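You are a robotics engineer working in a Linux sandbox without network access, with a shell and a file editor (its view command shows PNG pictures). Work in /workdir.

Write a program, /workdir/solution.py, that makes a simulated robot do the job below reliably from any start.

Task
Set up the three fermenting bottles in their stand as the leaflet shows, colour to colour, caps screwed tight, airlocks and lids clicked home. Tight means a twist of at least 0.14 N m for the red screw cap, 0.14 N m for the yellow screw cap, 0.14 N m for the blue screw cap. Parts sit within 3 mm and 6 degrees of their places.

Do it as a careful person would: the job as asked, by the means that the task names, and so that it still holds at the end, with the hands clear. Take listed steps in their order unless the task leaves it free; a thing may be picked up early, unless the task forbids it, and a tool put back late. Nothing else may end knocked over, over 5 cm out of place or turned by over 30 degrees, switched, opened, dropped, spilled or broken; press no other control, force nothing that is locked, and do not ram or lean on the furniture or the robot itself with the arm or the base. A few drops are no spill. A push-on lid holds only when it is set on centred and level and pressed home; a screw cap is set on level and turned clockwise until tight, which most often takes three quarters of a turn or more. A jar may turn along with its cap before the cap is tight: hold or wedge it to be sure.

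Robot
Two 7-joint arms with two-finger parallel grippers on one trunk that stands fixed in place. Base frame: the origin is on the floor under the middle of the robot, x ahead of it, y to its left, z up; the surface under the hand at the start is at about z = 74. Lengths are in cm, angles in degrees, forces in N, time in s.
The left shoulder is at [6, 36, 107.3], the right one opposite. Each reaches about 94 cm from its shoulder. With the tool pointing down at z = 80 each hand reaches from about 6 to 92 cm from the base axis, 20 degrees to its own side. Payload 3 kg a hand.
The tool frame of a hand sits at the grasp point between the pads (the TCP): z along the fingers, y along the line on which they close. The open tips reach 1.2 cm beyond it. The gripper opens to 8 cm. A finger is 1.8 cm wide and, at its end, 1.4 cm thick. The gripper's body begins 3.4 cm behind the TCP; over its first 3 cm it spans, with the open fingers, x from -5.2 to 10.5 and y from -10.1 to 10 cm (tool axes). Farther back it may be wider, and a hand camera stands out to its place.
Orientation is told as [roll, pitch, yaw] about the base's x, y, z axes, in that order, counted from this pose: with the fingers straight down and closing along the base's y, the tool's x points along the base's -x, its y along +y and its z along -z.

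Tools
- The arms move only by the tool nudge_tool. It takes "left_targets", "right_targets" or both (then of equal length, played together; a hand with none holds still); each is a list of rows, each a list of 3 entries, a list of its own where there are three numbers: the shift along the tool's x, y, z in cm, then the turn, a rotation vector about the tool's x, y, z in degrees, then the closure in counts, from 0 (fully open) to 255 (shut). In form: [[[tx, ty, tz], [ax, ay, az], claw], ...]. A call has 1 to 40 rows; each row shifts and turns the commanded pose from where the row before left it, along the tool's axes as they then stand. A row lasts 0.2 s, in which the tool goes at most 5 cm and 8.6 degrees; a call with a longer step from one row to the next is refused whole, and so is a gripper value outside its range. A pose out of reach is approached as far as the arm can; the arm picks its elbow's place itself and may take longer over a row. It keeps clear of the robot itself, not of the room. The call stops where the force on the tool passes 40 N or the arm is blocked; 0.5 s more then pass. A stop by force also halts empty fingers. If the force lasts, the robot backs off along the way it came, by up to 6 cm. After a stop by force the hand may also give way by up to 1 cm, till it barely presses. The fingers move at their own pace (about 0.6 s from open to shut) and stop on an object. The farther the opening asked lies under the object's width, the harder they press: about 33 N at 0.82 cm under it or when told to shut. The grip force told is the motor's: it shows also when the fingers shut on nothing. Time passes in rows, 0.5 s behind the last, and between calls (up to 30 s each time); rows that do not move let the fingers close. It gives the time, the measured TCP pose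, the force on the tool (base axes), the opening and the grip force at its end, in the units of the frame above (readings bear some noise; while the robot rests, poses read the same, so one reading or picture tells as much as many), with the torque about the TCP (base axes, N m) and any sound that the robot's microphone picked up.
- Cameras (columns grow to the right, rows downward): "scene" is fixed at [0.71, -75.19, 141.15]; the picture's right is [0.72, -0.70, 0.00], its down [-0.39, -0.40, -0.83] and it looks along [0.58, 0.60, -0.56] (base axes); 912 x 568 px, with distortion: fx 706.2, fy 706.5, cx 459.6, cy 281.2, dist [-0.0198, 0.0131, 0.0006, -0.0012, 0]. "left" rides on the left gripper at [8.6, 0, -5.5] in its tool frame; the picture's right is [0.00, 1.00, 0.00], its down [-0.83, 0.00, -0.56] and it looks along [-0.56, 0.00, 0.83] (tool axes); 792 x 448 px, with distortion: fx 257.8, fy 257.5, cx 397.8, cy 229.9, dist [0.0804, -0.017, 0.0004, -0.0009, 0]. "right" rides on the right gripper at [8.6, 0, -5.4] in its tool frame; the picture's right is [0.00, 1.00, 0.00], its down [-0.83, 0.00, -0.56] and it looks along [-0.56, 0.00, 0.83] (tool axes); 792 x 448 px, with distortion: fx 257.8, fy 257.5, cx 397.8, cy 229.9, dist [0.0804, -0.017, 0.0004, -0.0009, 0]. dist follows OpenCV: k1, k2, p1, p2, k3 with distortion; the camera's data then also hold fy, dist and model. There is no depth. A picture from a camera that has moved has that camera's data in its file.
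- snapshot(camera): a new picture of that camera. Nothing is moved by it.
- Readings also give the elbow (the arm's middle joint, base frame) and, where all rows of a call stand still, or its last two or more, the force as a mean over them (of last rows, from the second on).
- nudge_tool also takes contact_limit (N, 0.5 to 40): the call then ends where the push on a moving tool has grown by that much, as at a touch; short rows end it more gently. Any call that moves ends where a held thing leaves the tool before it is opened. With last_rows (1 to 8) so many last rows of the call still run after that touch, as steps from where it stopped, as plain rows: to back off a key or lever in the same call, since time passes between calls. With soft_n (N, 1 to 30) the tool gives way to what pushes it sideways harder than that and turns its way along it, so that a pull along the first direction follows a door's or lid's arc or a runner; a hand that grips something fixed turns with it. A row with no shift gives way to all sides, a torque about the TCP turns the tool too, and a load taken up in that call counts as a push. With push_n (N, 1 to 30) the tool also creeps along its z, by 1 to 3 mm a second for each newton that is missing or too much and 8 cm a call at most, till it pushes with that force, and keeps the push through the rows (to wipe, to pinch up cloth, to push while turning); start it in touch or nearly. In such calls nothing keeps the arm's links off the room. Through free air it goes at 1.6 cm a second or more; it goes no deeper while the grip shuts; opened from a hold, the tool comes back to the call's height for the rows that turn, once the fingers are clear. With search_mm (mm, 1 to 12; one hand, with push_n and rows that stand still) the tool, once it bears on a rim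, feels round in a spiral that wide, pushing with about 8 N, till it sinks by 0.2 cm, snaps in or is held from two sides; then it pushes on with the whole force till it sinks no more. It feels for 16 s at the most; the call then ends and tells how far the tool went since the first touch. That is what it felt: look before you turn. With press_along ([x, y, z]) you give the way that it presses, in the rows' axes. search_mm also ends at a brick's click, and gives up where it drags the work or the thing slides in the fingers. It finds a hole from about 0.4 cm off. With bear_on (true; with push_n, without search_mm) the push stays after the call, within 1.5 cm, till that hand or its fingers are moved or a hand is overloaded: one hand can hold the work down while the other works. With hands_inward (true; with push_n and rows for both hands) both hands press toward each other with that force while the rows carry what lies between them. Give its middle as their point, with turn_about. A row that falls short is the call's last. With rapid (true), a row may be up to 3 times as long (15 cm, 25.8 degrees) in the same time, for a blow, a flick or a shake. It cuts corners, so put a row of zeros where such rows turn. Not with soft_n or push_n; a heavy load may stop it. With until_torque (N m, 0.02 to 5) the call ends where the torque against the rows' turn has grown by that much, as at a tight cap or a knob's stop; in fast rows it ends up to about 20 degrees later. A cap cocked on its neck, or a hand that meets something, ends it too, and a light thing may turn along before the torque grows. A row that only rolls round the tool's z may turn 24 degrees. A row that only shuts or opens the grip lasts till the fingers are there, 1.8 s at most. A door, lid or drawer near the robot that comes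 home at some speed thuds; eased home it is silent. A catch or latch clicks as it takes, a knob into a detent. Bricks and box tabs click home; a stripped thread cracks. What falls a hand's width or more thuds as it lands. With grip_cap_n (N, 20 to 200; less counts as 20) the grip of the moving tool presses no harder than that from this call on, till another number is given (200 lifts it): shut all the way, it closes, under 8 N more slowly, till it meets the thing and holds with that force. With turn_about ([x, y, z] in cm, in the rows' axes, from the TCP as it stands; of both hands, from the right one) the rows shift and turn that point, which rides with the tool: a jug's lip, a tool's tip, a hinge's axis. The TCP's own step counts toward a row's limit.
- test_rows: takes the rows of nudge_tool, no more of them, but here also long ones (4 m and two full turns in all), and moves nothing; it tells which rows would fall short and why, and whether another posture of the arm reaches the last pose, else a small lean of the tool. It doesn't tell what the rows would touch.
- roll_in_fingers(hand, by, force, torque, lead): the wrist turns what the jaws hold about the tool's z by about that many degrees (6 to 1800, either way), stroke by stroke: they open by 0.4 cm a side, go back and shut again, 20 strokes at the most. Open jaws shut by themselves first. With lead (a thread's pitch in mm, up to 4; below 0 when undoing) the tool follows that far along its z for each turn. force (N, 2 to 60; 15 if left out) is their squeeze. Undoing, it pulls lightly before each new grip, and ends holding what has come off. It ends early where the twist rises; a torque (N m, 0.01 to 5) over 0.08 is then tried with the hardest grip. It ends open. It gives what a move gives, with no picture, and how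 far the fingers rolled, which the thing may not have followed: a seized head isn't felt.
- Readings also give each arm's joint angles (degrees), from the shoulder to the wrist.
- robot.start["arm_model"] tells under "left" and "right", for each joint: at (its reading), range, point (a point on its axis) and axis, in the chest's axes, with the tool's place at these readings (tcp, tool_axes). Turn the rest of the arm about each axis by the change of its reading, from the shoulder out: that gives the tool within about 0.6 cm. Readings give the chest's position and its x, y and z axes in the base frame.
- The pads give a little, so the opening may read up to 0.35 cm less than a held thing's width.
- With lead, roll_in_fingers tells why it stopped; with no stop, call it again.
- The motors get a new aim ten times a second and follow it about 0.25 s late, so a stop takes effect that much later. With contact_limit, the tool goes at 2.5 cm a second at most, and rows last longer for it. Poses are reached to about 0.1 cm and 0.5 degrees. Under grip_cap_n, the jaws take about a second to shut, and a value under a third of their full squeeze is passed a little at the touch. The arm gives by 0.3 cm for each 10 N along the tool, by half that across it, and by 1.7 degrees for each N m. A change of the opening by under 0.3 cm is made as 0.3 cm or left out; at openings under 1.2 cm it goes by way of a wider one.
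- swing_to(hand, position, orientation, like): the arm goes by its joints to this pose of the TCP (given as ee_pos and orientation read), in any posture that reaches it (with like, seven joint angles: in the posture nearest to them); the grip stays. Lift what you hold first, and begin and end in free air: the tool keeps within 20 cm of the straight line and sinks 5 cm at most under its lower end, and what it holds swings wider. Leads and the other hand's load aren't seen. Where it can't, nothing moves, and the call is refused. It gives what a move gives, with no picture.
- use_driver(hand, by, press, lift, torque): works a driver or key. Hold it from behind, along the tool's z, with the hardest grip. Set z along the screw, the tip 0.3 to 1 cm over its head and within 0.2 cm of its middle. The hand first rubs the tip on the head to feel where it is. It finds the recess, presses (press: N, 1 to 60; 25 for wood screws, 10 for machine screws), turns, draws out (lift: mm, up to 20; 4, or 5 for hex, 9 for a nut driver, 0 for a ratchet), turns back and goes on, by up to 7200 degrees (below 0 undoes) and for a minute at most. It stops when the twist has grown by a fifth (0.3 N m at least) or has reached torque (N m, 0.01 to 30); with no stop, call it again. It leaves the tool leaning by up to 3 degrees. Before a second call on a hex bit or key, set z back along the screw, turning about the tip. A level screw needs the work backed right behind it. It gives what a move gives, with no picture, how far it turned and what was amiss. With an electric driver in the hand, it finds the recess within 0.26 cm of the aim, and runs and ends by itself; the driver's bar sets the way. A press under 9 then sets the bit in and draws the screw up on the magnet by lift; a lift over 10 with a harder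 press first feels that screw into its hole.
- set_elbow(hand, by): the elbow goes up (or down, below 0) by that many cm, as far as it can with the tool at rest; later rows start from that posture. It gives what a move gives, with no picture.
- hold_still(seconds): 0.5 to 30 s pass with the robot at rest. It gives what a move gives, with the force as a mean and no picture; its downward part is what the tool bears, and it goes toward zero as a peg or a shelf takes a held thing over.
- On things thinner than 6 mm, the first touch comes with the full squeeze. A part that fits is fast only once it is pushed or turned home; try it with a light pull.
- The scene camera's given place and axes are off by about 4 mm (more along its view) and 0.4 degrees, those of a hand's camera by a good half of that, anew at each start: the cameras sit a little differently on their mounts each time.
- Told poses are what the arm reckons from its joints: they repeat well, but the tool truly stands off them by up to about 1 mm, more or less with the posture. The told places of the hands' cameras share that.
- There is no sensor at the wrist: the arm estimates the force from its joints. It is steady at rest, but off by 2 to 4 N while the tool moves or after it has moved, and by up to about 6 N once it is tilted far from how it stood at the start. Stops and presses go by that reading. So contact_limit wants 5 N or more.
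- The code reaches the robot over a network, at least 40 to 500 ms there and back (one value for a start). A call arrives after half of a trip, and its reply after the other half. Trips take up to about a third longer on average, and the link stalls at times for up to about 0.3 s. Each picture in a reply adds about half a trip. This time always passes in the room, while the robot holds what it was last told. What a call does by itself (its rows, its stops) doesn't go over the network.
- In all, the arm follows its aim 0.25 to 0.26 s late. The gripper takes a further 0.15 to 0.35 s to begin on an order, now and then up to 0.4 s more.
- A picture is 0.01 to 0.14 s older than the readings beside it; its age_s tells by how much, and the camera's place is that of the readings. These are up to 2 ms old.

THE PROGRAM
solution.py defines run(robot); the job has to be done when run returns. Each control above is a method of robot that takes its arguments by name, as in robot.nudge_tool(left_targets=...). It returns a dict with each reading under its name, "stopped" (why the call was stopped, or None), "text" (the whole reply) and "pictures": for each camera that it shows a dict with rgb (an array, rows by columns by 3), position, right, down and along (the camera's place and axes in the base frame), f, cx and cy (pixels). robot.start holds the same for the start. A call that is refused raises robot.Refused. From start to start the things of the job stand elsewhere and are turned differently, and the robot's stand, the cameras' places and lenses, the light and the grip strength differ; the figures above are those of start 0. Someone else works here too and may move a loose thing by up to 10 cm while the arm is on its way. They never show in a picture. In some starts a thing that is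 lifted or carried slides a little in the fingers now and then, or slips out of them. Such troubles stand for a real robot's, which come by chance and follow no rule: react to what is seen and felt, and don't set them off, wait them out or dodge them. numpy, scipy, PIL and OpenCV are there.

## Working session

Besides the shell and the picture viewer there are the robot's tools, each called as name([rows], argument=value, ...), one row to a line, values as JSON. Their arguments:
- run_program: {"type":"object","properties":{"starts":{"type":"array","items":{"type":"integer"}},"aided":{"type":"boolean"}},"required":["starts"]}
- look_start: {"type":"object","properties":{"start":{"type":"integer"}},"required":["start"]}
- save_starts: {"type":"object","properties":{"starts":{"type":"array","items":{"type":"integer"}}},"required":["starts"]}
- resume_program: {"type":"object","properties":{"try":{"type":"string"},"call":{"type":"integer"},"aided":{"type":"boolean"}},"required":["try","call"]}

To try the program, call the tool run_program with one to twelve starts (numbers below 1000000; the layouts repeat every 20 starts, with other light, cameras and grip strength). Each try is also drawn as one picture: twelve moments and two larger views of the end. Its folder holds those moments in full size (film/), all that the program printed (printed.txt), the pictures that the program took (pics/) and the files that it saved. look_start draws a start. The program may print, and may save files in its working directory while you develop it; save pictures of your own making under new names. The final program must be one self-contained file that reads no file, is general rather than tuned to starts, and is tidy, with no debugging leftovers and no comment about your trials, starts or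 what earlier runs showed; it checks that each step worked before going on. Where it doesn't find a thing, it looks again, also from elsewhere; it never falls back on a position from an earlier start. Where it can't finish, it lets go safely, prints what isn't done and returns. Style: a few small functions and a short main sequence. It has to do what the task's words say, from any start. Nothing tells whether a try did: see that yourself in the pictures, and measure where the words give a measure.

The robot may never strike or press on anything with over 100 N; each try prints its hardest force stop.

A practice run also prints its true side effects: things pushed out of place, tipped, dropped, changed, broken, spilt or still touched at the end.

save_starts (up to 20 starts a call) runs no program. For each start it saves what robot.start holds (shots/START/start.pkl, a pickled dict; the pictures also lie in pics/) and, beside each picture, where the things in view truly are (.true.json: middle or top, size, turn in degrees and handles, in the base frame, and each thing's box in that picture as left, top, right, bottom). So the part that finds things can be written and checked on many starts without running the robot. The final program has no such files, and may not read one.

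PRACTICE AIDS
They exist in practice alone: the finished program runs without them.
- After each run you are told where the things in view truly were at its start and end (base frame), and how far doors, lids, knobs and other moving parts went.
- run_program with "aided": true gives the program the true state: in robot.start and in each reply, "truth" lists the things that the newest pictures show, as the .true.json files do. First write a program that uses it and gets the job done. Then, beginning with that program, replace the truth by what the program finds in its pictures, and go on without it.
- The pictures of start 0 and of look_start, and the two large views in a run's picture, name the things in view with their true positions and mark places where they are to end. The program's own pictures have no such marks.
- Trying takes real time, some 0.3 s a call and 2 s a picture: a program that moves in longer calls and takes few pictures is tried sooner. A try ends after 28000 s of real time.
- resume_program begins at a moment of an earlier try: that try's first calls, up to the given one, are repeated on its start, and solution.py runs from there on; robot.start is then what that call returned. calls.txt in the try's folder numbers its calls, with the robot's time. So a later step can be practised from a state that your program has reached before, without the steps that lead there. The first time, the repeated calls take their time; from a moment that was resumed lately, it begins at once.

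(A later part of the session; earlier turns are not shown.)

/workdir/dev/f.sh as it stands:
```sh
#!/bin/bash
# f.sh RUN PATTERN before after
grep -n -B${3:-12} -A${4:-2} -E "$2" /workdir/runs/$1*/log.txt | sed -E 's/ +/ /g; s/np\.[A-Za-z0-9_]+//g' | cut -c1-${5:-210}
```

run_program(starts=[120,134,136,138,139,123,129,135,141,147])

```text
start 120: the program ran to its end; ended at 1459 s after 842 calls; force stops 0; side effects: none; picture: runs/028_start120/film.png
truly, at the start (base frame, cm): bottle stand middle [66.2, 0.9, 75.5], turned -70.0 degrees; red brew bottle middle [44.9, 14.0, 80.3], turned 51.0 degrees; red neck ring middle [47.0, 23.5, 74.5], turned 170.0 degrees; airlock bell middle [72.8, -16.5, 75.5], turned -71.0 degrees; yellow brew bottle middle [71.7, 24.7, 80.3], turned -84.0 degrees; yellow neck ring middle [87.0, 22.8, 74.5], turned 130.0 degrees; airlock bell middle [53.2, -8.2, 75.5], turned 114.0 degrees; blue brew bottle middle [80.4, 36.4, 80.3], turned 73.0 degrees; blue neck ring middle [62.5, 34.3, 74.5], turned -2.0 degrees; airlock bell middle [76.1, -55.4, 75.5], turned -166.0 degrees; red screw cap middle [57.9, 22.5, 75.1], turned -71.0 degrees; red airlock middle [60.1, -54.8, 75.5], turned -18.0 degrees; red vented lid middle [50.5, -43.3, 75.0], turned 80.0 degrees; yellow screw cap middle [48.0, -2.6, 75.1], turned -46.0 degrees; yellow airlock middle [57.4, -32.2, 75.5], turned -10.0 degrees; yellow vented lid middle [80.2, -37.4, 75.0], turned -150.0 degrees
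truly, at the end (base frame, cm): bottle stand middle [66.3, 0.8, 75.5], turned -70.0 degrees; red brew bottle middle [63.6, 8.2, 81.3], turned 99.0 degrees; red neck ring middle [63.6, 8.2, 85.2], turned -146.0 degrees; yellow brew bottle middle [66.4, 0.8, 81.3], turned -65.0 degrees; yellow neck ring middle [66.4, 0.8, 85.2], turned -131.0 degrees; airlock bell middle [63.6, 8.4, 91.6], turned 145.0 degrees; blue brew bottle middle [69.1, -6.6, 81.3], turned 105.0 degrees; blue neck ring middle [69.1, -6.5, 85.2], turned -47.0 degrees; airlock bell middle [66.4, 0.7, 91.6], turned -117.0 degrees; red screw cap middle [63.6, 8.2, 87.4], turned 136.0 degrees; red airlock middle [63.6, 8.2, 89.8], turned 80.0 degrees; red vented lid middle [63.6, 8.2, 92.6], turned -162.0 degrees; yellow screw cap middle [66.4, 0.8, 87.4], turned 158.0 degrees; yellow airlock middle [66.4, 0.8, 89.8], turned 55.0 degrees; yellow vented lid middle [66.4, 0.8, 92.6], turned -100.0 degrees; blue screw cap middle [69.1, -6.6, 87.4], turned 126.0 degrees
the yellow cap slipped out of the fingers; looking again
the yellow cap is down, with a twist of 0.20 N m
the red cap is down, with a twist of 0.23 N m
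the blue cap is down, with a twist of 0.22 N m

start 134: the program ran to its end; ended at 1597 s after 853 calls; force stops 0; side effects: none; picture: runs/028_start134/film.png
truly, at the start (base frame, cm): bottle stand middle [49.6, -11.4, 75.5], turned 102.0 degrees; red brew bottle middle [58.0, 16.3, 80.3], turned 165.0 degrees; red neck ring middle [39.0, 11.0, 74.5], turned -156.0 degrees; airlock bell middle [45.0, -29.1, 75.5], turned 24.0 degrees; yellow brew bottle middle [36.7, 28.8, 80.3], turned -178.0 degrees; yellow neck ring middle [36.6, -19.9, 74.5], turned 35.0 degrees; airlock bell middle [69.6, -36.2, 75.5], turned 96.0 degrees; blue brew bottle middle [71.5, 23.8, 80.3], turned -56.0 degrees; blue neck ring middle [51.2, 7.7, 74.5], turned -116.0 degrees; airlock bell middle [43.9, -49.6, 75.5], turned 129.0 degrees; red screw cap middle [60.7, 3.0, 75.1], turned -88.0 degrees; red airlock middle [49.7, -44.0, 75.5], turned -2.0 degrees; red vented lid middle [39.1, -55.8, 75.0], turned -157.0 degrees; yellow screw cap middle [36.4, -8.5, 75.1], turned -81.0 degrees; yellow airlock middle [54.6, -36.6, 75.5], turned 151.0 degrees; yellow vented lid middle [38.7, -39.5, 75.0], turned 51.0 degrees
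truly, at the end (base frame, cm): bottle stand middle [49.6, -11.4, 75.5], turned 102.0 degrees; red brew bottle middle [51.4, -19.2, 81.3], turned 170.0 degrees; red neck ring middle [51.4, -19.3, 85.2], turned -138.0 degrees; airlock bell middle [48.0, -3.8, 91.6], turned -168.0 degrees; yellow brew bottle middle [49.5, -11.4, 81.3], turned 91.0 degrees; yellow neck ring middle [36.6, -19.9, 74.5], turned 35.0 degrees; airlock bell middle [69.6, -36.2, 75.5], turned 96.0 degrees; blue brew bottle middle [47.9, -3.7, 81.3], turned -34.0 degrees; blue neck ring middle [47.9, -3.7, 85.2], turned -64.0 degrees; airlock bell middle [51.4, -19.3, 91.6], turned -152.0 degrees; red screw cap middle [51.4, -19.2, 87.4], turned 79.0 degrees; red airlock middle [51.4, -19.2, 89.8], turned -48.0 degrees; red vented lid middle [51.4, -19.2, 92.6], turned -46.0 degrees; yellow screw cap middle [36.4, -8.5, 75.1], turned -81.0 degrees; yellow airlock middle [54.6, -36.6, 75.5], turned 151.0 degrees; yellow vented lid middle [38.7, -39.5, 75.0], turned 51.0 degrees
the yellow bottle is not on its seat; looking again
the yellow bottle is not where it was; looking again
no hand could grasp the yellow bottle; looking again
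no hand could grasp the yellow bottle; looking again
no hand could grasp the yellow bottle; looking again
no hand could grasp the yellow bottle; looking again
the red cap is not where it was; looking again
the red cap is down, with a twist of 0.26 N m
the blue cap is down, with a twist of 0.17 N m
not done: the yellow bottle from its bottle on

start 136: the program ran to its end; ended at 1472 s after 844 calls; force stops 0; side effects: none; picture: runs/028_start136/film.png
truly, at the start (base frame, cm): bottle stand middle [58.0, 2.9, 75.5], turned -89.0 degrees; red brew bottle middle [74.9, 44.7, 80.3], turned -65.0 degrees; red neck ring middle [42.1, 42.8, 74.5], turned 175.0 degrees; airlock bell middle [54.6, -20.4, 75.5], turned 71.0 degrees; yellow brew bottle middle [58.4, 36.5, 80.3], turned 147.0 degrees; yellow neck ring middle [67.5, 4.2, 74.5], turned 161.0 degrees; airlock bell middle [42.7, -2.6, 75.5], turned 82.0 degrees; blue brew bottle middle [45.9, 8.3, 80.3], turned 76.0 degrees; blue neck ring middle [77.0, 30.8, 74.5], turned 135.0 degrees; airlock bell middle [48.7, -26.8, 75.5], turned 124.0 degrees; red screw cap middle [48.2, -3.3, 75.1], turned -135.0 degrees; red airlock middle [75.4, -25.2, 75.5], turned 75.0 degrees; red vented lid middle [53.7, -36.5, 75.0], turned 142.0 degrees; yellow screw cap middle [65.0, 23.2, 75.1], turned 123.0 degrees; yellow airlock middle [46.3, -17.9, 75.5], turned -70.0 degrees; yellow vented lid middle [66.2, -17.1, 75.0], turned 117.0 degrees
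truly, at the end (base frame, cm): bottle stand middle [58.0, 2.9, 75.5], turned -90.0 degrees; red brew bottle middle [58.0, 11.0, 81.3], turned -44.0 degrees; red neck ring middle [58.0, 11.0, 85.2], turned 178.0 degrees; yellow brew bottle middle [58.0, 3.0, 81.3], turned 162.0 degrees; yellow neck ring middle [58.0, 2.9, 85.2], turned 133.0 degrees; blue brew bottle middle [58.0, -5.2, 81.3], turned 56.0 degrees; blue neck ring middle [57.9, -5.3, 85.2], turned 146.0 degrees; red screw cap middle [58.0, 11.0, 87.4], turned 166.0 degrees; red airlock middle [58.0, 11.0, 89.8], turned 82.0 degrees; red vented lid middle [58.0, 11.0, 92.6], turned -124.0 degrees; yellow screw cap middle [58.0, 3.0, 87.4], turned -81.0 degrees; yellow airlock middle [58.0, 3.0, 89.8], turned -40.0 degrees; yellow vented lid middle [58.0, 3.0, 92.6], turned 135.0 degrees; blue screw cap middle [58.0, -5.2, 87.4], turned 70.0 degrees; blue airlock middle [58.0, -5.2, 89.8], turned -70.0 degrees; blue vented lid middle [58.0, -5.2, 92.6], turned 8.0 degrees
the fingers missed the red ring; looking again
the yellow cap is down, with a twist of 0.40 N m
the red cap is down, with a twist of 0.25 N m
the blue cap is down, with a twist of 0.23 N m

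start 138: the program ran to its end; ended at 854 s after 515 calls; force stops 0; side effects: ferment red airlock is still touched; picture: runs/028_start138/film.png
truly, at the start (base frame, cm): bottle stand middle [55.7, 5.4, 75.5], turned -89.0 degrees; red brew bottle middle [71.9, 27.5, 80.3], turned 10.0 degrees; red neck ring middle [65.3, 12.1, 74.5], turned -77.0 degrees; airlock bell middle [73.6, -44.4, 75.5], turned -30.0 degrees; yellow brew bottle middle [43.3, 38.3, 80.3], turned -55.0 degrees; yellow neck ring middle [44.6, 29.6, 74.5], turned -33.0 degrees; airlock bell middle [68.0, -22.2, 75.5], turned 166.0 degrees; blue brew bottle middle [67.5, 39.8, 80.3], turned -179.0 degrees; blue neck ring middle [57.3, 39.6, 74.5], turned 158.0 degrees; airlock bell middle [42.4, -6.5, 75.5], turned 85.0 degrees; red screw cap middle [42.9, 8.9, 75.1], turned -79.0 degrees; red airlock middle [75.7, -28.6, 75.5], turned 85.0 degrees; red vented lid middle [52.7, -48.2, 75.0], turned -73.0 degrees; yellow screw cap middle [57.4, 32.0, 75.1], turned 45.0 degrees; yellow airlock middle [44.3, -17.3, 75.5], turned 113.0 degrees; yellow vented lid middle [55.1, -15.1, 75.0], turned 60.0 degrees
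truly, at the end (base frame, cm): bottle stand middle [55.7, 5.4, 75.5], turned -89.0 degrees; red brew bottle middle [55.4, 13.4, 81.3], turned 49.0 degrees; red neck ring middle [55.4, 13.4, 85.2], turned -89.0 degrees; airlock bell middle [73.6, -44.4, 75.5], turned -30.0 degrees; yellow brew bottle middle [55.7, 5.3, 81.3], turned -64.0 degrees; yellow neck ring middle [55.6, 5.3, 85.2], turned -12.0 degrees; airlock bell middle [68.0, -22.2, 75.5], turned 166.0 degrees; blue brew bottle middle [55.9, -2.5, 81.3], turned -155.0 degrees; blue neck ring middle [55.8, -2.6, 85.2], turned 173.0 degrees; airlock bell middle [42.4, -6.5, 75.5], turned 85.0 degrees; red screw cap middle [55.4, 13.4, 87.4], turned -121.0 degrees; red airlock middle [32.7, -64.0, 110.1], turned 99.0 degrees; red vented lid middle [52.7, -48.2, 75.0], turned -73.0 degrees; yellow screw cap middle [55.7, 5.3, 87.4], turned -134.0 degrees; yellow airlock middle [55.7, 5.3, 89.8], turned -40.0 degrees; yellow vented lid middle [55.1, -15.1, 75.0], turned 60.0 degrees
the yellow cap is down, with a twist of 0.27 N m
the red cap is down, with a twist of 0.28 N m
the blue cap is down, with a twist of 0.19 N m
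there is no room for the red airlock; looking again
there is no room for the red airlock; backing off
there is no room for the red airlock; backing off
there is no room for the red airlock; backing off
there is no room for the red airlock; backing off
there is no room for the red airlock; backing off
not done: the hands do not get clear

start 139: the program ran to its end; ended at 1757 s after 977 calls; force stops 0; side effects: none; picture: runs/028_start139/film.png
truly, at the start (base frame, cm): bottle stand middle [50.4, -4.4, 75.5], turned -178.0 degrees; red brew bottle middle [52.1, 16.7, 80.3], turned -106.0 degrees; red neck ring middle [35.2, 22.8, 74.5], turned 114.0 degrees; airlock bell middle [52.6, -16.3, 75.5], turned 127.0 degrees; yellow brew bottle middle [65.8, 19.7, 80.3], turned -144.0 degrees; yellow neck ring middle [62.1, 8.7, 74.5], turned -136.0 degrees; airlock bell middle [43.9, -21.9, 75.5], turned -141.0 degrees; blue brew bottle middle [43.4, 22.2, 80.3], turned 77.0 degrees; blue neck ring middle [50.9, 28.1, 74.5], turned 9.0 degrees; airlock bell middle [60.2, -32.2, 75.5], turned -127.0 degrees; red screw cap middle [74.2, 11.9, 75.1], turned 133.0 degrees; red airlock middle [57.6, -22.6, 75.5], turned -3.0 degrees; red vented lid middle [49.6, -28.4, 75.0], turned 72.0 degrees; yellow screw cap middle [45.5, 8.6, 75.1], turned 133.0 degrees; yellow airlock middle [53.5, -38.0, 75.5], turned -63.0 degrees; yellow vented lid middle [46.6, -45.0, 75.0], turned -71.0 degrees
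truly, at the end (base frame, cm): bottle stand middle [50.4, -4.5, 75.5], turned -178.0 degrees; red brew bottle middle [58.5, -4.3, 81.3], turned -93.0 degrees; red neck ring middle [58.5, -4.3, 85.2], turned 95.0 degrees; airlock bell middle [52.6, -16.3, 75.5], turned 127.0 degrees; yellow brew bottle middle [50.6, -4.4, 81.3], turned -100.0 degrees; yellow neck ring middle [50.6, -4.5, 85.2], turned -64.0 degrees; airlock bell middle [50.5, -4.5, 91.6], turned -132.0 degrees; blue brew bottle middle [42.5, -4.7, 81.3], turned 71.0 degrees; blue neck ring middle [42.5, -4.7, 85.2], turned -40.0 degrees; airlock bell middle [58.5, -4.3, 91.6], turned -66.0 degrees; red screw cap middle [58.5, -4.3, 87.4], turned -54.0 degrees; red airlock middle [58.5, -4.3, 89.8], turned 80.0 degrees; red vented lid middle [58.5, -4.3, 92.6], turned 92.0 degrees; yellow screw cap middle [50.6, -4.4, 87.4], turned 15.0 degrees; yellow airlock middle [50.6, -4.4, 89.8], turned -80.0 degrees; yellow vented lid middle [50.6, -4.4, 92.6], turned -32.0 degrees
the yellow ring is not where it was; looking again
the yellow cap is down, with a twist of 0.23 N m
the red cap is down, with a twist of 0.17 N m
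the blue cap is down, with a twist of 0.23 N m
the white bell is not where it was; looking again
the white bell is not where it was; looking again
the white bell is not where it was; looking again
the white bell is not where it was; looking again
the white bell is not where it was; looking again
the white bell is not where it was; looking again
not done: the blue bottle from its bell on

start 123: the program ran to its end; ended at 1428 s after 801 calls; force stops 0; side effects: none; picture: runs/028_start123/film.png
truly, at the start (base frame, cm): bottle stand middle [61.3, -13.8, 75.5], turned -7.0 degrees; red brew bottle middle [77.4, 21.9, 80.3], turned 89.0 degrees; red neck ring middle [50.6, 37.3, 74.5], turned 46.0 degrees; airlock bell middle [69.1, -53.7, 75.5], turned -53.0 degrees; yellow brew bottle middle [67.2, 8.4, 80.3], turned 153.0 degrees; yellow neck ring middle [63.6, -3.0, 74.5], turned -119.0 degrees; airlock bell middle [66.5, -36.1, 75.5], turned 32.0 degrees; blue brew bottle middle [86.4, 29.0, 80.3], turned 136.0 degrees; blue neck ring middle [56.0, -0.1, 74.5], turned -138.0 degrees; airlock bell middle [64.4, -24.5, 75.5], turned -112.0 degrees; red screw cap middle [62.2, 29.7, 75.1], turned 173.0 degrees; red airlock middle [82.0, -51.7, 75.5], turned 137.0 degrees; red vented lid middle [47.6, -41.7, 75.0], turned -126.0 degrees; yellow screw cap middle [48.7, 29.7, 75.1], turned 49.0 degrees; yellow airlock middle [57.8, -40.3, 75.5], turned 162.0 degrees; yellow vented lid middle [60.1, -49.6, 75.0], turned 174.0 degrees
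truly, at the end (base frame, cm): bottle stand middle [61.3, -13.9, 75.5], turned -7.0 degrees; red brew bottle middle [53.5, -13.0, 81.3], turned -179.0 degrees; red neck ring middle [53.4, -13.0, 85.2], turned -61.0 degrees; airlock bell middle [61.4, -13.9, 91.6], turned -50.0 degrees; yellow brew bottle middle [61.4, -14.0, 81.3], turned -150.0 degrees; yellow neck ring middle [61.4, -14.0, 85.2], turned -12.0 degrees; airlock bell middle [53.4, -12.9, 91.6], turned 136.0 degrees; blue brew bottle middle [69.4, -14.7, 81.3], turned 160.0 degrees; blue neck ring middle [69.3, -14.8, 85.2], turned -113.0 degrees; airlock bell middle [69.3, -14.7, 91.6], turned -102.0 degrees; red screw cap middle [53.5, -13.0, 87.4], turned 36.0 degrees; red airlock middle [53.5, -13.0, 89.8], turned 102.0 degrees; red vented lid middle [53.5, -13.0, 92.6], turned -97.0 degrees; yellow screw cap middle [61.4, -14.0, 87.4], turned 176.0 degrees; yellow airlock middle [61.4, -14.0, 89.8], turned -90.0 degrees; yellow vented lid middle [61.4, -14.0, 92.6], turned -156.0 degrees
the yellow cap is down, with a twist of 0.25 N m
the red cap is down, with a twist of 0.19 N m
the blue cap is down, with a twist of 0.23 N m
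the fingers missed the white bell; looking again

start 129: the program ran to its end; ended at 1199 s after 758 calls; force stops 0; side effects: none; picture: runs/028_start129/film.png
truly, at the start (base frame, cm): bottle stand middle [59.5, -1.0, 75.5], turned -85.0 degrees; red brew bottle middle [68.5, 41.6, 80.3], turned -160.0 degrees; red neck ring middle [56.9, 18.8, 74.5], turned 95.0 degrees; airlock bell middle [63.9, -20.8, 75.5], turned -135.0 degrees; yellow brew bottle middle [58.5, 39.2, 80.3], turned -26.0 degrees; yellow neck ring middle [70.8, -5.0, 74.5], turned -134.0 degrees; airlock bell middle [57.9, -30.8, 75.5], turned 96.0 degrees; blue brew bottle middle [69.8, 29.4, 80.3], turned -115.0 degrees; blue neck ring middle [77.9, 30.4, 74.5], turned 153.0 degrees; airlock bell middle [46.1, -23.8, 75.5], turned 48.0 degrees; red screw cap middle [48.4, 7.3, 75.1], turned -126.0 degrees; red airlock middle [81.9, -40.9, 75.5], turned 139.0 degrees; red vented lid middle [47.8, -2.9, 75.0], turned 79.0 degrees; yellow screw cap middle [56.5, 25.7, 75.1], turned 63.0 degrees; yellow airlock middle [53.5, -21.1, 75.5], turned 64.0 degrees; yellow vented lid middle [58.2, -43.7, 75.0], turned 138.0 degrees
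truly, at the end (base frame, cm): bottle stand middle [59.7, -1.0, 75.5], turned -85.0 degrees; red brew bottle middle [59.1, 7.1, 81.3], turned -138.0 degrees; red neck ring middle [59.2, 7.1, 85.2], turned 158.0 degrees; yellow brew bottle middle [59.8, -0.9, 81.3], turned -23.0 degrees; yellow neck ring middle [59.8, -0.9, 85.2], turned 39.0 degrees; airlock bell middle [60.4, -8.9, 91.6], turned 86.0 degrees; blue brew bottle middle [60.4, -8.9, 81.3], turned -82.0 degrees; blue neck ring middle [60.4, -8.9, 85.2], turned -174.0 degrees; airlock bell middle [59.9, -1.0, 91.6], turned 67.0 degrees; red screw cap middle [59.1, 7.1, 87.4], turned 77.0 degrees; red airlock middle [59.1, 7.1, 89.8], turned 57.0 degrees; red vented lid middle [59.1, 7.1, 92.6], turned 49.0 degrees; yellow screw cap middle [59.8, -0.9, 87.4], turned -115.0 degrees; yellow airlock middle [59.8, -0.9, 89.8], turned 49.0 degrees; yellow vented lid middle [59.8, -0.9, 92.6], turned 143.0 degrees; blue screw cap middle [60.4, -8.9, 87.4], turned -113.0 degrees
the yellow cap is down, with a twist of 0.25 N m
the red cap is down, with a twist of 0.28 N m
the blue cap is down, with a twist of 0.37 N m

start 135: the program ran to its end; ended at 1788 s after 1036 calls; force stops 0; side effects: none; picture: runs/028_start135/film.png
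truly, at the start (base frame, cm): bottle stand middle [57.3, -11.7, 75.5], turned -86.0 degrees; red brew bottle middle [75.3, 19.6, 80.3], turned -98.0 degrees; red neck ring middle [55.2, 16.4, 74.5], turned -58.0 degrees; airlock bell middle [60.1, -34.2, 75.5], turned 51.0 degrees; yellow brew bottle middle [67.9, 28.7, 80.3], turned 151.0 degrees; yellow neck ring middle [44.1, 29.9, 74.5], turned -179.0 degrees; airlock bell middle [47.5, -41.9, 75.5], turned 77.0 degrees; blue brew bottle middle [52.3, 7.8, 80.3], turned -96.0 degrees; blue neck ring middle [44.7, 11.4, 74.5], turned -65.0 degrees; airlock bell middle [76.5, -46.1, 75.5], turned -42.0 degrees; red screw cap middle [58.1, 29.4, 75.1], turned 104.0 degrees; red airlock middle [54.9, -47.9, 75.5], turned -160.0 degrees; red vented lid middle [67.7, -11.6, 75.0], turned 174.0 degrees; yellow screw cap middle [77.5, 28.2, 75.1], turned 89.0 degrees; yellow airlock middle [74.2, -37.6, 75.5], turned 114.0 degrees; yellow vented lid middle [67.5, -30.6, 75.0], turned -146.0 degrees
truly, at the end (base frame, cm): bottle stand middle [57.3, -11.8, 75.5], turned -86.0 degrees; red brew bottle middle [56.7, -3.9, 81.3], turned -75.0 degrees; red neck ring middle [56.7, -3.9, 85.2], turned 133.0 degrees; yellow brew bottle middle [57.3, -11.8, 81.3], turned -178.0 degrees; yellow neck ring middle [57.2, -11.8, 85.2], turned -170.0 degrees; blue brew bottle middle [58.0, -19.8, 81.3], turned -66.0 degrees; blue neck ring middle [57.9, -19.8, 85.2], turned -25.0 degrees; airlock bell middle [57.3, -11.7, 91.6], turned -12.0 degrees; red screw cap middle [56.7, -3.9, 87.4], turned -123.0 degrees; red airlock middle [56.7, -3.9, 89.8], turned 47.0 degrees; red vented lid middle [56.7, -3.9, 92.6], turned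 55.0 degrees; yellow screw cap middle [57.3, -11.8, 87.4], turned -123.0 degrees; yellow airlock middle [57.3, -11.8, 89.8], turned -44.0 degrees; yellow vented lid middle [57.3, -11.8, 92.6], turned -76.0 degrees; blue screw cap middle [58.0, -19.8, 87.4], turned 57.0 degrees; blue airlock middle [58.0, -19.8, 89.8], turned 48.0 degrees
the red ring has shifted too far in the fingers; looking again
the yellow cap is not where it was; looking again
the yellow cap does not rest as it seemed to; looking again
the yellow cap is down, with a twist of 0.31 N m
the red cap is down, with a twist of 0.22 N m
the blue cap is down, with a twist of 0.30 N m
something is in the way of the blue airlock; looking again
something is in the way of the blue airlock; looking again
no hand could grasp the blue airlock; looking again

start 141: the program ran to its end; ended at 1394 s after 786 calls; force stops 0; side effects: none; picture: runs/028_start141/film.png
truly, at the start (base frame, cm): bottle stand middle [57.0, 4.0, 75.5], turned -90.0 degrees; red brew bottle middle [67.6, 39.0, 80.3], turned 93.0 degrees; red neck ring middle [58.8, 36.4, 74.5], turned -86.0 degrees; airlock bell middle [49.7, -24.6, 75.5], turned 83.0 degrees; yellow brew bottle middle [60.3, 23.6, 80.3], turned -49.0 degrees; yellow neck ring middle [45.1, -9.0, 74.5], turned 142.0 degrees; airlock bell middle [57.5, -27.9, 75.5], turned -60.0 degrees; blue brew bottle middle [45.2, 27.1, 80.3], turned 1.0 degrees; blue neck ring middle [67.5, 9.5, 74.5], turned 158.0 degrees; airlock bell middle [41.3, -16.3, 75.5], turned 115.0 degrees; red screw cap middle [44.2, 42.2, 75.1], turned -133.0 degrees; red airlock middle [65.3, -14.5, 75.5], turned -95.0 degrees; red vented lid middle [45.5, -1.6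, 75.0], turned -105.0 degrees; yellow screw cap middle [42.6, 6.8, 75.1], turned -36.0 degrees; yellow airlock middle [54.2, -16.4, 75.5], turned -119.0 degrees; yellow vented lid middle [47.8, -31.5, 75.0], turned 41.0 degrees
truly, at the end (base frame, cm): bottle stand middle [57.1, 4.0, 75.5], turned -90.0 degrees; red brew bottle middle [57.2, 11.9, 81.3], turned 132.0 degrees; red neck ring middle [57.2, 11.9, 85.2], turned -58.0 degrees; airlock bell middle [57.1, 4.0, 91.6], turned 103.0 degrees; yellow brew bottle middle [57.1, 4.1, 81.3], turned -39.0 degrees; yellow neck ring middle [57.2, 4.0, 85.2], turned -137.0 degrees; blue brew bottle middle [57.1, -4.0, 81.3], turned -26.0 degrees; blue neck ring middle [57.1, -4.1, 85.2], turned 65.0 degrees; airlock bell middle [57.2, 11.9, 91.6], turned 143.0 degrees; red screw cap middle [57.2, 11.9, 87.4], turned 46.0 degrees; red airlock middle [57.2, 11.9, 89.8], turned 57.0 degrees; red vented lid middle [57.2, 11.9, 92.6], turned -25.0 degrees; yellow screw cap middle [57.1, 4.1, 87.4], turned -116.0 degrees; yellow airlock middle [57.1, 4.1, 89.8], turned -50.0 degrees; yellow vented lid middle [57.1, 4.1, 92.6], turned 151.0 degrees; blue screw cap middle [57.1, -4.0, 87.4], turned 157.0 degrees
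the yellow cap is down, with a twist of 0.15 N m
the red cap is down, with a twist of 0.26 N m
the blue cap is down, with a twist of 0.28 N m

start 147: the program ran to its end; ended at 1685 s after 819 calls; force stops 0; side effects: none; picture: runs/028_start147/film.png
truly, at the start (base frame, cm): bottle stand middle [57.0, -16.0, 75.5], turned -90.0 degrees; red brew bottle middle [56.4, 17.4, 80.3], turned 134.0 degrees; red neck ring middle [65.2, 2.7, 74.5], turned -40.0 degrees; airlock bell middle [41.1, -31.4, 75.5], turned -101.0 degrees; yellow brew bottle middle [73.5, 10.9, 80.3], turned 167.0 degrees; yellow neck ring middle [45.5, 3.3, 74.5], turned -5.0 degrees; airlock bell middle [50.6, -51.7, 75.5], turned -91.0 degrees; blue brew bottle middle [57.0, 8.4, 80.3], turned -80.0 degrees; blue neck ring middle [78.2, 19.5, 74.5], turned 55.0 degrees; airlock bell middle [56.6, -48.7, 75.5], turned -116.0 degrees; red screw cap middle [44.0, -19.6, 75.1], turned 70.0 degrees; red airlock middle [67.0, -33.5, 75.5], turned -107.0 degrees; red vented lid middle [49.8, -57.1, 75.0], turned 126.0 degrees; yellow screw cap middle [48.2, -2.8, 75.1], turned -96.0 degrees; yellow airlock middle [67.1, -20.9, 75.5], turned 79.0 degrees; yellow vented lid middle [54.6, -33.5, 75.0], turned -7.0 degrees
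truly, at the end (base frame, cm): bottle stand middle [57.1, -16.0, 75.5], turned -90.0 degrees; red brew bottle middle [57.2, -8.0, 81.3], turned 151.0 degrees; red neck ring middle [57.3, -8.0, 85.2], turned 65.0 degrees; yellow brew bottle middle [57.2, -16.0, 81.3], turned -110.0 degrees; yellow neck ring middle [57.2, -15.9, 85.2], turned 46.0 degrees; blue brew bottle middle [57.2, -23.9, 81.3], turned -41.0 degrees; blue neck ring middle [57.2, -23.9, 85.2], turned 54.0 degrees; airlock bell middle [57.2, -16.0, 91.6], turned -46.0 degrees; red screw cap middle [57.2, -8.0, 87.4], turned -121.0 degrees; red airlock middle [57.2, -8.0, 89.8], turned 47.0 degrees; red vented lid middle [57.2, -8.0, 92.6], turned -134.0 degrees; yellow screw cap middle [57.2, -16.0, 87.4], turned 98.0 degrees; yellow airlock middle [57.2, -16.0, 89.8], turned -27.0 degrees; yellow vented lid middle [57.2, -16.0, 92.6], turned 103.0 degrees; blue screw cap middle [57.2, -23.9, 87.4], turned 176.0 degrees; blue airlock middle [57.2, -23.9, 89.8], turned -94.0 degrees
the yellow cap is down, with a twist of 0.28 N m
the red cap is down, with a twist of 0.27 N m
the blue cap is down, with a twist of 0.29 N m
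```

```bash
cd /workdir; dev/f.sh 028_start134 "FAILED" 14 3 230 | head -90
```

```text
76-HOVER yellow bottle ? seat ?
77- picture 23
78-HELD 0.89 [-0.09 -0.05 -0.13] 0.3 ?
79-SEAT 0.98 [-0. 0.01 -0.02]
80- #88 148.9 l [ 49.6 -11.26 88.87 -0.4 20.3 -110.2 ] miss [-0.08 0.03 0.03] F [-2.2 1.4 -1.5] w 2.96 J [ 28 39 30 94 -38 69 -38] ?
81- #89 151.3 l [ 49.66 -11.25 86.37 -0.4 20.3 -110.2 ] miss [-0.02 0.04 0.53] F [-0.9 1.1 -0.6] w 2.96 c J [ 28 41 28 94 -39 67 -37] stopped in row 8 (left hand): the force on the tool changed by as much as was asked; the command
82- #90 152.4 l [ 49.66 -11.25 86.37 -0.4 20.3 -110.2 ] miss [-0.02 0.04 0.53] F [-0.8 1. -0.7] w 2.96 c J [ 28 41 28 94 -39 67 -37] stopped in row 2 (left hand): the force on the tool changed by as much as was asked; the commande
83-IN yellow bottle ? seat ?
84- #91 153.4 l [ 49.66 -11.25 86.37 -0.4 20.3 -110.2 ] miss [-0.02 0.04 0. ] F [-0.7 1.1 -0.4] w 5.26 J [ 28 41 28 94 -39 67 -37] 
85- #92 155.2 l [ 49.6 -11.23 92.36 -0.4 20.3 -110.2 ] miss [-0.08 0.06 -0.01] F [-0.6 1.4 -1.7] w 5.26 J [ 27 36 30 93 -36 72 -39] 
86-AFTER seat ?
87- picture 24
88-SEAT 0.93 [ 0.03 0.01 -0.03]
89-SITS yellow bottle 0.77 0.43 [-0.11 0.01 0.65] ?
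90:FAILED the yellow bottle is not on its seat
91- #94 156.6 l [ 49.61 -11.23 92.38 0.1 20.2 -110. ] miss [-0.05 0.04 0.01] F [-0.6 1.7 -0.7] w 6.47 J [ 27 36 30 94 -36 71 -39] 
92- #95 158.4 l [ 49.68 -11.21 98.38 0.1 20.2 -110. ] miss [0.02 0.06 0.01] F [-2.7 0.6 0. ] w 6.47 J [ 27 31 32 91 -33 77 -42] 
93- #96 160.0 r [ 31.85 -64.03 110.09 0. 0.3 0.2 ] miss [-0.14 -0.06 -0.06] F [-1.2 0.4 0.1] w 8.0 J [-56 -31 8 144 4 67 -51] 
--
125-CONTRAST 0.03
126-CONTRAST 0.1
127-CONTRAST 0.02
128-CONTRAST 0.06
129-CONTRAST 0.45
130-CONTRAST 0.26
131-LOOSE [('blue lid', [61.8, -7.7, 75.0], , (1.2)), ('yellow lid', [38.6, -39.6, 75.0], , (1.2)), ('red lid', [39.0, -55.8, 75.0], , (1.19)), ('blue ring', [51.2, 7.7, 74.5], , (1.14)), ('red ring', [38.9, 11.1, 74.5], , (1.13))
132- #126 230.6 r [ 32.06 -64. 109.99 -0.2 0. -0.2 ] miss [ 0.06 -0. -0.01] F [-1.6 0.8 1.5] w 8.0 w J [-16 -35 -27 144 -16 68 -32] 
133-FETCH yellow bottle [ 39.41 -35.96 76.7 ] right [ 41.91 -31.63 76.7 0. 28. 60. ] 2.22
134- #129 232.6 r [ 32.04 -63.99 110. -0.2 0. -0.2 ] miss [-0.02 0.01 0.01] F [-1.6 1. 1.4] w 4.2 J [-16 -35 -27 144 -16 68 -32] 
135- #131 239.3 r [ 41.75 -31.51 99.09 0.2 27.6 60.3 ] miss [-0.16 0.12 0.09] F [-1.5 -0.3 -0.4] w 4.2 J [ 12 -14 4 145 -19 70 -34] 
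136- #132 242.8 r [ 41.77 -31.48 82.79 0.2 27.7 60.3 ] miss [-0.14 0.15 0.09] F [0.1 3.4 0.8] w 4.2 J [ 11 9 3 149 -28 46 -22] 
137- picture 35
138-FIT yellow bottle moved [-0.1 -0.8 0. ] score 0.69 axis [0.5 0.87 0. ] [ 0.5 0.87 -0. ] ?
139:FAILED the yellow bottle is not where it was
140- #134 244.6 l [ 32.01 64.02 110.04 0.3 0. -0.2 ] miss [-0.02 0.05 0.03] F [-0.3 0.6 -1.5] w 7.97 J [-40 -31 -6 145 -4 66 -44] 
141- #135 245.4 l [ 32.01 64.02 110.04 0.3 0. -0.2 ] miss [-0.02 0.05 0.03] F [-0.3 0.9 -1.3] w 7.97 J [-40 -31 -6 145 -4 66 -44] 
142- #136 246.4 r [ 41.8 -31.35 82.87 0.2 27.6 60.3 ] miss [0.03 0.13 0.08] F [ 0. 2.7 -0.5] w 4.2 J [ 11 9 3 149 -28 46 -22] 
--
175-CONTRAST 0.02
176-CONTRAST 0.06
177-CONTRAST 0.03
178-CONTRAST 0.38
179-CONTRAST 0.12
180-LOOSE [('yellow lid', [38.6, -39.6, 75.0], , (1.21)), ('blue lid', [61.9, -7.8, 75.0], , (1.2)), ('red lid', [39.0, -55.8, 75.0], , (1.18)), ('blue ring', [51.2, 7.7, 74.5], , (1.16)), ('red ring', [39.0, 11.1, 74.5], , (1.14)
181-DRAG yellow bottle [ 52.57 -40.18 76.7 ] right [ 55.03 -47.36 79.2 0. 20. 0. ] [-1.22 6.89 0. 0. 0. 0. ]
182- #168 315.8 r [ 31.92 -64.1 110. -0.3 0.3 0.3 ] miss [-0.06 -0.08 0. ] F [-0.8 0. 0.5] w 0.0 J [-29 -32 -16 144 -10 67 -39] 
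183- #170 321.2 r [ 49.88 -47.5 99. -0.1 20.2 -0.1 ] miss [-0.12 -0.14 0. ] F [-2.1 1.3 0.2] w 0.0 J [-15 1 2 127 -5 71 -10] 
184- #171 324.4 r [ 54.99 -47.51 85.25 0. 20.3 0. ] miss [-0.05 -0.15 0.05] F [0. 2.7 1.8] w 0.0 J [-14 22 2 121 -6 57 -8] 
185- #172 328.8 r [ 54.94 -47.56 77.89 0. 20.3 -0.1 ] miss [-0.1 -0.2 -0.01] F [0.1 2.8 2. ] w 0.0 c J [-14 31 1 120 -7 49 -7] 
186- #173 329.8 r [ 54.96 -47.56 77.67 0. 20.3 -0.1 ] miss [-0.08 -0.2 0.01] F [-0.3 2.6 1.9] w 0.0 J [-14 32 1 120 -7 49 -7] 
187- #174 334.0 r [ 53.76 -40.73 77.7 0. 20.3 -0.1 ] miss [-0.06 -0.26 0.04] F [-1.3 1.4 1.7] w 0.0 c J [ -9 29 4 125 -5 47 -1] 
188- #175 335.8 r [ 53.81 -40.71 83.71 0. 20.3 0. ] miss [-0.01 -0.24 0.05] F [-2.6 2.9 -2.5] w 0.0 J [-10 21 4 126 -4 54 -2] 
189:FAILED no hand could grasp the yellow bottle
190- #176 337.4 l [ 32.03 64.01 109.98 -0.1 0.1 -0.1 ] miss [-0.02 0.03 -0. ] F [-1.2 0.5 -1.2] w 7.97 J [-55 -31 7 145 4 66 -50] 
191- #177 338.2 l [ 32.03 64.01 109.99 -0.1 0.1 -0.1 ] miss [-0.02 0.03 0.01] F [-1.1 0.8 -1.3] w 7.97 J [-55 -31 7 145 4 66 -50] 
192- #178 339.6 r [ 53.8 -40.72 83.74 0. 20.3 -0.1 ] miss [-0.01 -0.01 0.03] F [-2.5 3.1 -2.4] w 3.0 J [-10 21 4 126 -4 54 -2] 
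--
223-CONTRAST 0.15
224-CONTRAST 0.08
225-CONTRAST 0.16
226-CONTRAST 0.12
227-LOOSE [('blue lid', [61.9, -7.8, 75.0], , (1.21)), ('red lid', [39.0, -55.8, 75.0], , (1.19)), ('yellow lid', [38.6, -39.5, 75.0], , (1.19)), ('blue ring', [51.2, 7.7, 74.5], , (1.14)), ('red ring', [39.0, 11.1, 74.5], , (1.14
228- #207 407.2 l [ 32.02 63.97 110. -0.1 0.1 0.1 ] miss [ 0.02 -0.03 -0. ] F [-1. 0.8 -0.6] w 7.97 w J [ -3 -40 -38 144 -24 72 -26] 
229-DRAG yellow bottle [ 52.54 -40.39 76.7 ] right [ 55. -47.57 79.2 0. 20. 0. ] [-1.22 6.89 0. 0. 0. 0. ]
230- #209 409.5 r [ 31.93 -64.05 109.95 -0.1 0.1 0.1 ] miss [-0.03 -0.02 -0.03] F [-1.5 1.5 0.9] w 0.0 J [-40 -31 -7 144 -4 66 -44] 
231- #211 414.8 r [ 49.95 -47.57 98.97 -0.1 20.1 -0.2 ] miss [-0.05 0. -0.03] F [-1.1 2.7 2.3] w 0.0 J [-27 1 14 127 -5 71 -10] 
232- #212 418.0 r [ 55.07 -47.64 85.26 -0.1 20. -0.2 ] miss [ 0.07 -0.07 0.06] F [-1.8 2.4 0.7] w 0.0 J [-27 23 15 121 -12 57 -4] 
233- #213 422.4 r [ 55.02 -47.6 77.94 -0.1 20.1 -0.2 ] miss [ 0.02 -0.03 0.04] F [-0.8 0.4 1.9] w 0.0 c J [-25 32 13 120 -15 50 -1] 
234- #214 423.4 r [ 55.01 -47.6 77.71 -0.1 20.1 -0.2 ] miss [ 0.01 -0.03 0.06] F [-1. 0.8 1.8] w 0.0 J [-25 32 13 120 -15 49 -1] 
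235- #215 427.6 r [ 53.88 -40.78 77.74 -0.1 20. -0.2 ] miss [ 0.09 -0.1 0.09] F [-1.3 3.8 -1. ] w 0.0 c J [-21 30 15 124 -13 47 4] 
236- #216 429.4 r [ 53.87 -40.79 83.72 0. 20. -0.2 ] miss [ 0.08 -0.11 0.07] F [-1.1 1.8 0.6] w 0.0 J [-22 22 17 126 -10 54 2] 
237:FAILED no hand could grasp the yellow bottle
238- #217 430.2 l [ 32.04 63.98 110.01 -0.1 0.1 0.1 ] miss [0.02 0.01 0.01] F [-0.8 0.6 -1.1] w 7.97 J [ -3 -40 -38 144 -24 72 -26] 
239- #218 431.0 l [ 32.04 63.98 110. -0.1 0.1 0.1 ] miss [0.02 0.01 0. ] F [-0.8 0.7 -1.2] w 7.97 J [ -3 -40 -38 144 -24 72 -26] 
240- #219 432.2 r [ 53.87 -40.79 83.72 -0.1 20. 0.1 ] miss [ 0.06 -0.08 0.05] F [-1.4 1.6 0.2] w 3.0 J [-22 22 17 126 -10 54 2] 
--
278-CONTRAST 0.11
279-CONTRAST 0.47
280-CONTRAST 0.49
281-CONTRAST 0.53
282-LOOSE [('blue lid', [61.9, -7.7, 75.0], , (1.2)), ('yellow lid', [38.6, -39.5, 75.0], , (1.2)), ('red lid', [39.0, -55.8, 75.0], , (1.19)), ('blue ring', [51.2, 7.7, 74.5], , (1.15)), ('red ring', [39.0, 11.0, 74.5], , (1.14))
283- #249 502.0 l [ 32.04 64.01 109.98 0.1 -0.2 -0.3 ] miss [ 0.04 0.01 -0.02] F [-0.9 -0.2 0.2] w 7.97 w J [ -3 -40 -38 144 -24 71 -26] 
284-DRAG yellow bottle [ 52.72 -40.47 76.7 ] right [ 55.18 -47.65 79.2 0. 20. 0. ] [-1.22 6.89 0. 0. 0. 0. ]
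285- #251 504.0 r [ 31.88 -64.03 110.06 0.1 0.1 0.1 ] miss [-0.09 -0.02 0.04] F [-0.3 1. 0.7] w 0.0 J [-54 -31 6 144 3 66 -50] 
286- #253 509.3 r [ 49.87 -47.68 98.99 0.1 19.9 -0.1 ] miss [-0.13 -0.03 -0.01] F [-1.3 2.4 2. ] w 0.0 J [-44 1 31 127 -5 71 -10] 
287- #254 512.5 r [ 55.15 -47.71 85.15 0.2 19.9 -0.1 ] miss [-0.03 -0.06 -0.05] F [-1.2 2.5 1.7] w 0.0 J [-41 25 29 120 -19 58 1] 
288- #255 516.9 r [ 55.08 -47.7 77.92 0.1 19.8 -0.1 ] miss [-0.1 -0.05 0.02] F [-0.6 1.1 0.8] w 0.0 c J [-39 35 26 119 -25 52 5] 
289- #256 517.9 r [ 55.1 -47.72 77.71 0.1 19.8 -0.1 ] miss [-0.08 -0.07 0.1 ] F [-0.6 1.3 0.6] w 0.0 J [-38 35 26 119 -25 52 5] 
290- #257 522.1 r [ 53.95 -40.92 77.68 0.1 19.8 -0.1 ] miss [-0.02 -0.16 0.07] F [0.6 0.4 0.1] w 0.0 c J [-34 33 28 124 -23 49 11] 
291- #258 523.9 r [ 53.98 -40.87 83.71 0.2 19.8 -0.1 ] miss [ 0.01 -0.11 0.1 ] F [-1.2 2.2 0.2] w 0.0 J [-38 25 33 125 -18 55 8] 
```

```bash
cd /workdir; dev/f.sh 028_start138 "FAILED " 30 12 230 | head -90; echo; grep -E "FIT white|FAILED|FETCH white|LOOSE|CONTRAST" runs/028_start139/log.txt | sed -E 's/np\.[A-Za-z0-9_]+//g' | cut -c1-330 | tail -32
```

```text
565- #465 793.4 r [ 55.79 5.22 92.91 -0.1 -53.9 140. ] miss [-0. 0.01 -0.03] F [-2. 0.2 1.3] w 2.92 J [ 15 40 14 88 40 80 -129] ?
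566- #466 795.6 r [ 55.8 5.23 90.68 -0.2 -53.9 140.1 ] miss [0.01 0.02 0.39] F [-1.4 -0.3 2.9] w 2.92 c J [ 15 43 14 88 40 79 -130] stopped in row 7 (right hand): the force on the tool changed by as much as was asked; the commande
567- #467 796.7 r [ 55.81 5.23 90.68 -0.2 -53.9 140.1 ] miss [0.02 0.02 0.39] F [-0.6 0.2 3.1] w 2.92 c J [ 15 43 15 88 40 79 -130] stopped in row 1 (right hand): the force on the tool changed by as much as was asked; the commande
568- #468 797.5 r [ 55.76 5.2 90.67 -0.4 -53.9 140.2 ] miss [-0.03 -0.01 0.19] F [-0.3 1.2 6.2] w 2.92 J [ 15 42 15 88 40 78 -130] ?
569- #469 798.4 r [ 55.81 5.23 90.66 -0.4 -54. 140.2 ] miss [0.02 0.02 0.38] F [-1.3 0. 11.6] w 2.92 J [ 15 43 15 88 40 79 -130] ?
570- #470 799.1 r [ 55.82 5.23 90.65 -0.5 -54. 140.4 ] miss [0.03 0.02 0.57] F [-1.1 0.2 15.7] w 2.92 J [ 15 43 15 88 40 78 -130] ?
571- #471 800.0 r [ 55.83 5.25 90.65 -0.6 -54. 140.4 ] miss [0.04 0.04 0.77] F [-1.8 -0.2 20.3] w 2.92 J [ 15 43 15 88 40 79 -130] ?
572- #472 800.8 r [ 55.86 5.27 90.62 -0.6 -54. 140.5 ] miss [0.07 0.06 0.94] F [-3. -1.2 24.9] w 2.92 J [ 15 43 15 88 40 79 -130] ?
573- #473 801.7 r [ 55.88 5.25 90.53 -0.4 -54.1 140.3 ] miss [0.09 0.04 1.05] F [-4.7 -2.2 28.4] w 2.92 J [ 15 43 15 87 40 79 -130] {'heard': 'snap'} ?
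574-IN yellow airlock ? seat ?
575- #474 802.5 r [ 55.85 5.23 90.54 -0.4 -54.1 140.3 ] miss [-0.03 -0.02 0.01] F [-1.3 0.2 5.6] w 2.92 J [ 15 43 15 88 40 79 -130] ?
576- #475 803.7 r [ 55.84 5.21 90.51 -0.4 -54.1 140.3 ] miss [-0.04 -0.04 -0.02] F [-0.7 0.4 2.5] w 5.33 J [ 15 43 15 88 40 78 -130] 
577- #476 805.5 r [ 55.84 5.17 96.49 -0.4 -54. 140.3 ] miss [-0.04 -0.08 -0.04] F [-0.5 0.7 -0.8] w 5.33 J [ 14 38 16 88 40 82 -127] 
578-AFTER seat ?
579- picture 57
580-SEAT 0.72 [0.02 0.02 0.02]
581-SITS yellow airlock 0.79 0.75 [0. 0.02 0.04] ?
582- #478 806.9 l [ 32. 64. 110.01 -0.1 -0.2 0.2 ] miss [-0. 0. 0.01] F [-1.2 -0.8 -0.9] w 5.94 w J [-22 -33 -23 144 -13 67 -36] 
583-SHIFT red airlock [ 75.75 -28.43 75.5 ] right [ 75.63 -29.12 75.5 0. 0. 80. ] 1.3031965467068716
584- #480 808.5 r [ 55.85 5.15 96.48 -0.4 -54.1 140.3 ] miss [-0.02 -0.08 -0.04] F [-0.1 0.8 0. ] w 4.25 J [ 14 38 16 88 40 82 -127] 
585- #482 811.4 r [ 49.94 5.16 104.01 -0.4 -54. 140.3 ] miss [-0.06 -0.07 0.01] F [ 0.4 1.9 -0.5] w 4.25 J [ 13 23 18 100 43 83 -125] 
586- #483 814.2 r [ 49.92 -29.11 104.02 -0.1 -0.1 79.7 ] miss [-0.08 0. 0.02] F [ 0.4 1.2 -0.6] w 4.25 J [ -4 -16 12 141 4 55 -74] 
587- #484 820.6 r [ 75.47 -29.26 81.33 0. 0. 79.9 ] miss [-0.15 -0.15 -0.17] F [-2. -1. -1.2] w 4.25 J [ -2 46 8 90 -8 45 -70] 
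588- picture 58
589-FIT red airlock moved [-0.07 -0.02 -0. ] score 1.49 axis [-0.17 -0.98 0. ] [-0.07 -1. -0. ] ?
590- #486 821.8 r [ 75.54 -29.21 80.32 0.1 0.1 85.9 ] miss [-0.08 -0.07 -0.18] F [-0.5 -1.2 1.8] w 4.25 J [ -2 47 9 90 -10 44 -75] 
591- #487 825.0 r [ 75.54 -29.19 75.39 0.1 0.1 86.4 ] miss [-0.08 -0.05 -0.11] F [-0.2 -0.6 0.2] w 4.25 c J [ -2 53 9 87 -11 41 -75] 
592- #488 826.5 r [ 75.54 -29.2 75.39 0.1 0.1 86.4 ] miss [-0.08 -0.06 -0.11] F [-0.2 -0.5 0.1] w 2.88 J [ -2 53 9 87 -11 41 -75] 
593-PICKED red airlock ? 
594- #489 828.3 r [ 75.58 -29.2 81.41 0.1 0.1 86.4 ] miss [-0.04 -0.06 -0.09] F [-0.8 -0.7 -1.1] w 2.88 J [ -3 46 10 90 -10 45 -75] ?
595:FAILED there is no room for the red airlock
596- #490 829.5 l [ 32. 63.99 110.01 -0.1 -0.2 0.2 ] miss [ 0. -0.01 0. ] F [-1.3 -0.8 -2.1] w 7.13 J [-22 -33 -23 144 -13 67 -36] 
597- #491 830.4 l [ 32. 63.99 110.01 -0.1 -0.2 0.2 ] miss [ 0. -0.01 0. ] F [-1.5 -0.8 -2.1] w 7.13 J [-22 -33 -23 144 -13 67 -36] 
598- #492 832.2 r [ 75.58 -29.23 87.41 0.1 0.1 86.4 ] miss [-0.03 -0.07 -0.06] F [-1.1 1.1 -3. ] w 2.88 J [ -3 40 11 90 -9 50 -76] ?
599- picture 59
600-FAILED2 there is no room for the red airlock
601- #494 833.6 l [ 32. 63.99 110.01 -0.1 -0.2 0.2 ] miss [0. 0. 0.] F [-1.5 -0.6 -2.4] w 7.99 J [-22 -33 -23 144 -13 67 -36] 
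602- #495 834.4 l [ 32. 63.99 110.01 -0.1 -0.2 0.2 ] miss [0. 0. 0.] F [-1.6 -0.6 -2.2] w 7.99 J [-22 -33 -23 144 -13 67 -36] 
603- #496 836.2 r [ 75.53 -29.28 93.4 0.1 0.1 86.4 ] miss [-0.05 -0.05 -0.01] F [-0.8 0.7 -2.1] w 2.88 J [ -4 35 12 90 -8 56 -76] ?
604- picture 60
605-FAILED2 there is no room for the red airlock
606- #498 837.3 l [ 32. 63.99 110.01 -0.1 -0.2 0.2 ] miss [0. 0. 0.] F [-1.4 -0.7 -2.2] w 7.99 J [-22 -33 -23 144 -13 67 -36] 
607- #499 838.1 l [ 32. 63.99 110.01 -0.1 -0.2 0.2 ] miss [0. 0. 0.] F [-1.5 -0.9 -2.1] w 7.99 J [-22 -33 -23 144 -13 67 -36] 

FETCH white bell [ 60.22 -32.11  75.55] right [ 60.34 -32.07  77.19   0.    12.    20.  ] 0.56
FIT white bell moved [-0.   -0.03 -0.  ] score 1.87 axis [0. 0. 1.] [ 0. -0.  1.] ?
FETCH white bell [ 52.64 -16.24  75.55] left [  52.57  -16.44   77.16    0.     20.   -110.  ] 0.68
FIT white bell moved [ 0.01 -0.03 -0.  ] score 1.0 axis [0. 0. 1.] [0. 0. 1.] ?
FAILED the white bell is not where it was
CONTRAST 0.01
LOOSE [('blue lid', [37.8, -15.5, 75.0], , (1.2)), ('yellow lid', [46.8, -44.9, 75.0], , (1.19)), ('red lid', [49.7, -28.3, 75.0], , (1.18)), ('white bell', [52.6, -16.2, 75.5], , (1.08))]
FETCH white bell [ 52.64 -16.24  75.55] left [  52.57  -16.44   77.16    0.     20.   -110.  ] 0.68
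FIT white bell moved [-0.   -0.02 -0.  ] score 1.01 axis [0. 0. 1.] [ 0. -0.  1.] ?
FAILED the white bell is not where it was
CONTRAST 0.19
CONTRAST 0.03
LOOSE [('yellow lid', [46.7, -44.9, 75.0], , (1.21)), ('red lid', [49.6, -28.3, 75.0], , (1.19)), ('blue lid', [37.8, -15.4, 75.0], , (1.18)), ('white bell', [52.7, -16.3, 75.5], , (1.11))]
FETCH white bell [ 52.68 -16.28  75.55] left [  52.61  -16.47   77.16    0.     20.   -110.  ] 0.68
FIT white bell moved [-0.05 -0.   -0.  ] score 1.0 axis [0. 0. 1.] [0. 0. 1.] ?
FAILED the white bell is not where it was
CONTRAST 0.18
LOOSE [('yellow lid', [46.8, -44.9, 75.0], , (1.2)), ('blue lid', [37.8, -15.5, 75.0], , (1.18)), ('red lid', [49.7, -28.3, 75.0], , (1.18)), ('white bell', [52.7, -16.2, 75.5], , (1.08))]
FETCH white bell [ 52.67 -16.22  75.55] left [  52.6   -16.41   77.16    0.     20.   -110.  ] 0.68
FIT white bell moved [-1.04 -1.18 -0.65] score 0.67 axis [0. 0. 1.] [ 0.93  0.38 -0.  ] ?
FAILED the white bell is not where it was
LOOSE [('yellow lid', [46.7, -44.9, 75.0], , (1.2)), ('blue lid', [37.8, -15.5, 75.0], , (1.2)), ('red lid', [49.7, -28.3, 75.0], , (1.18)), ('white bell', [52.7, -16.2, 75.5], , (1.08))]
FETCH white bell [ 52.67 -16.23  75.55] left [  52.6   -16.42   77.16    0.     20.   -110.  ] 0.68
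FIT white bell moved [-0.01 -0.08 -0.  ] score 1.03 axis [0. 0. 1.] [ 0. -0.  1.] ?
FAILED the white bell is not where it was
CONTRAST 0.04
LOOSE [('yellow lid', [46.7, -44.9, 75.0], , (1.2)), ('red lid', [49.7, -28.3, 75.0], , (1.19)), ('blue lid', [37.8, -15.4, 75.0], , (1.18)), ('white bell', [52.7, -16.2, 75.5], , (1.12))]
FETCH white bell [ 52.66 -16.23  75.55] left [  52.59  -16.42   77.16    0.     20.   -110.  ] 0.68
FIT white bell moved [-0.01 -0.03 -0.  ] score 0.9 axis [0. 0. 1.] [0. 0. 1.] ?
FAILED the white bell is not where it was
CONTRAST 0.18
LOOSE [('yellow lid', [46.8, -44.9, 75.0], , (1.2)), ('blue lid', [37.8, -15.5, 75.0], , (1.18)), ('red lid', [49.7, -28.3, 75.0], , (1.18)), ('white bell', [52.7, -16.2, 75.5], , (1.09))]
```

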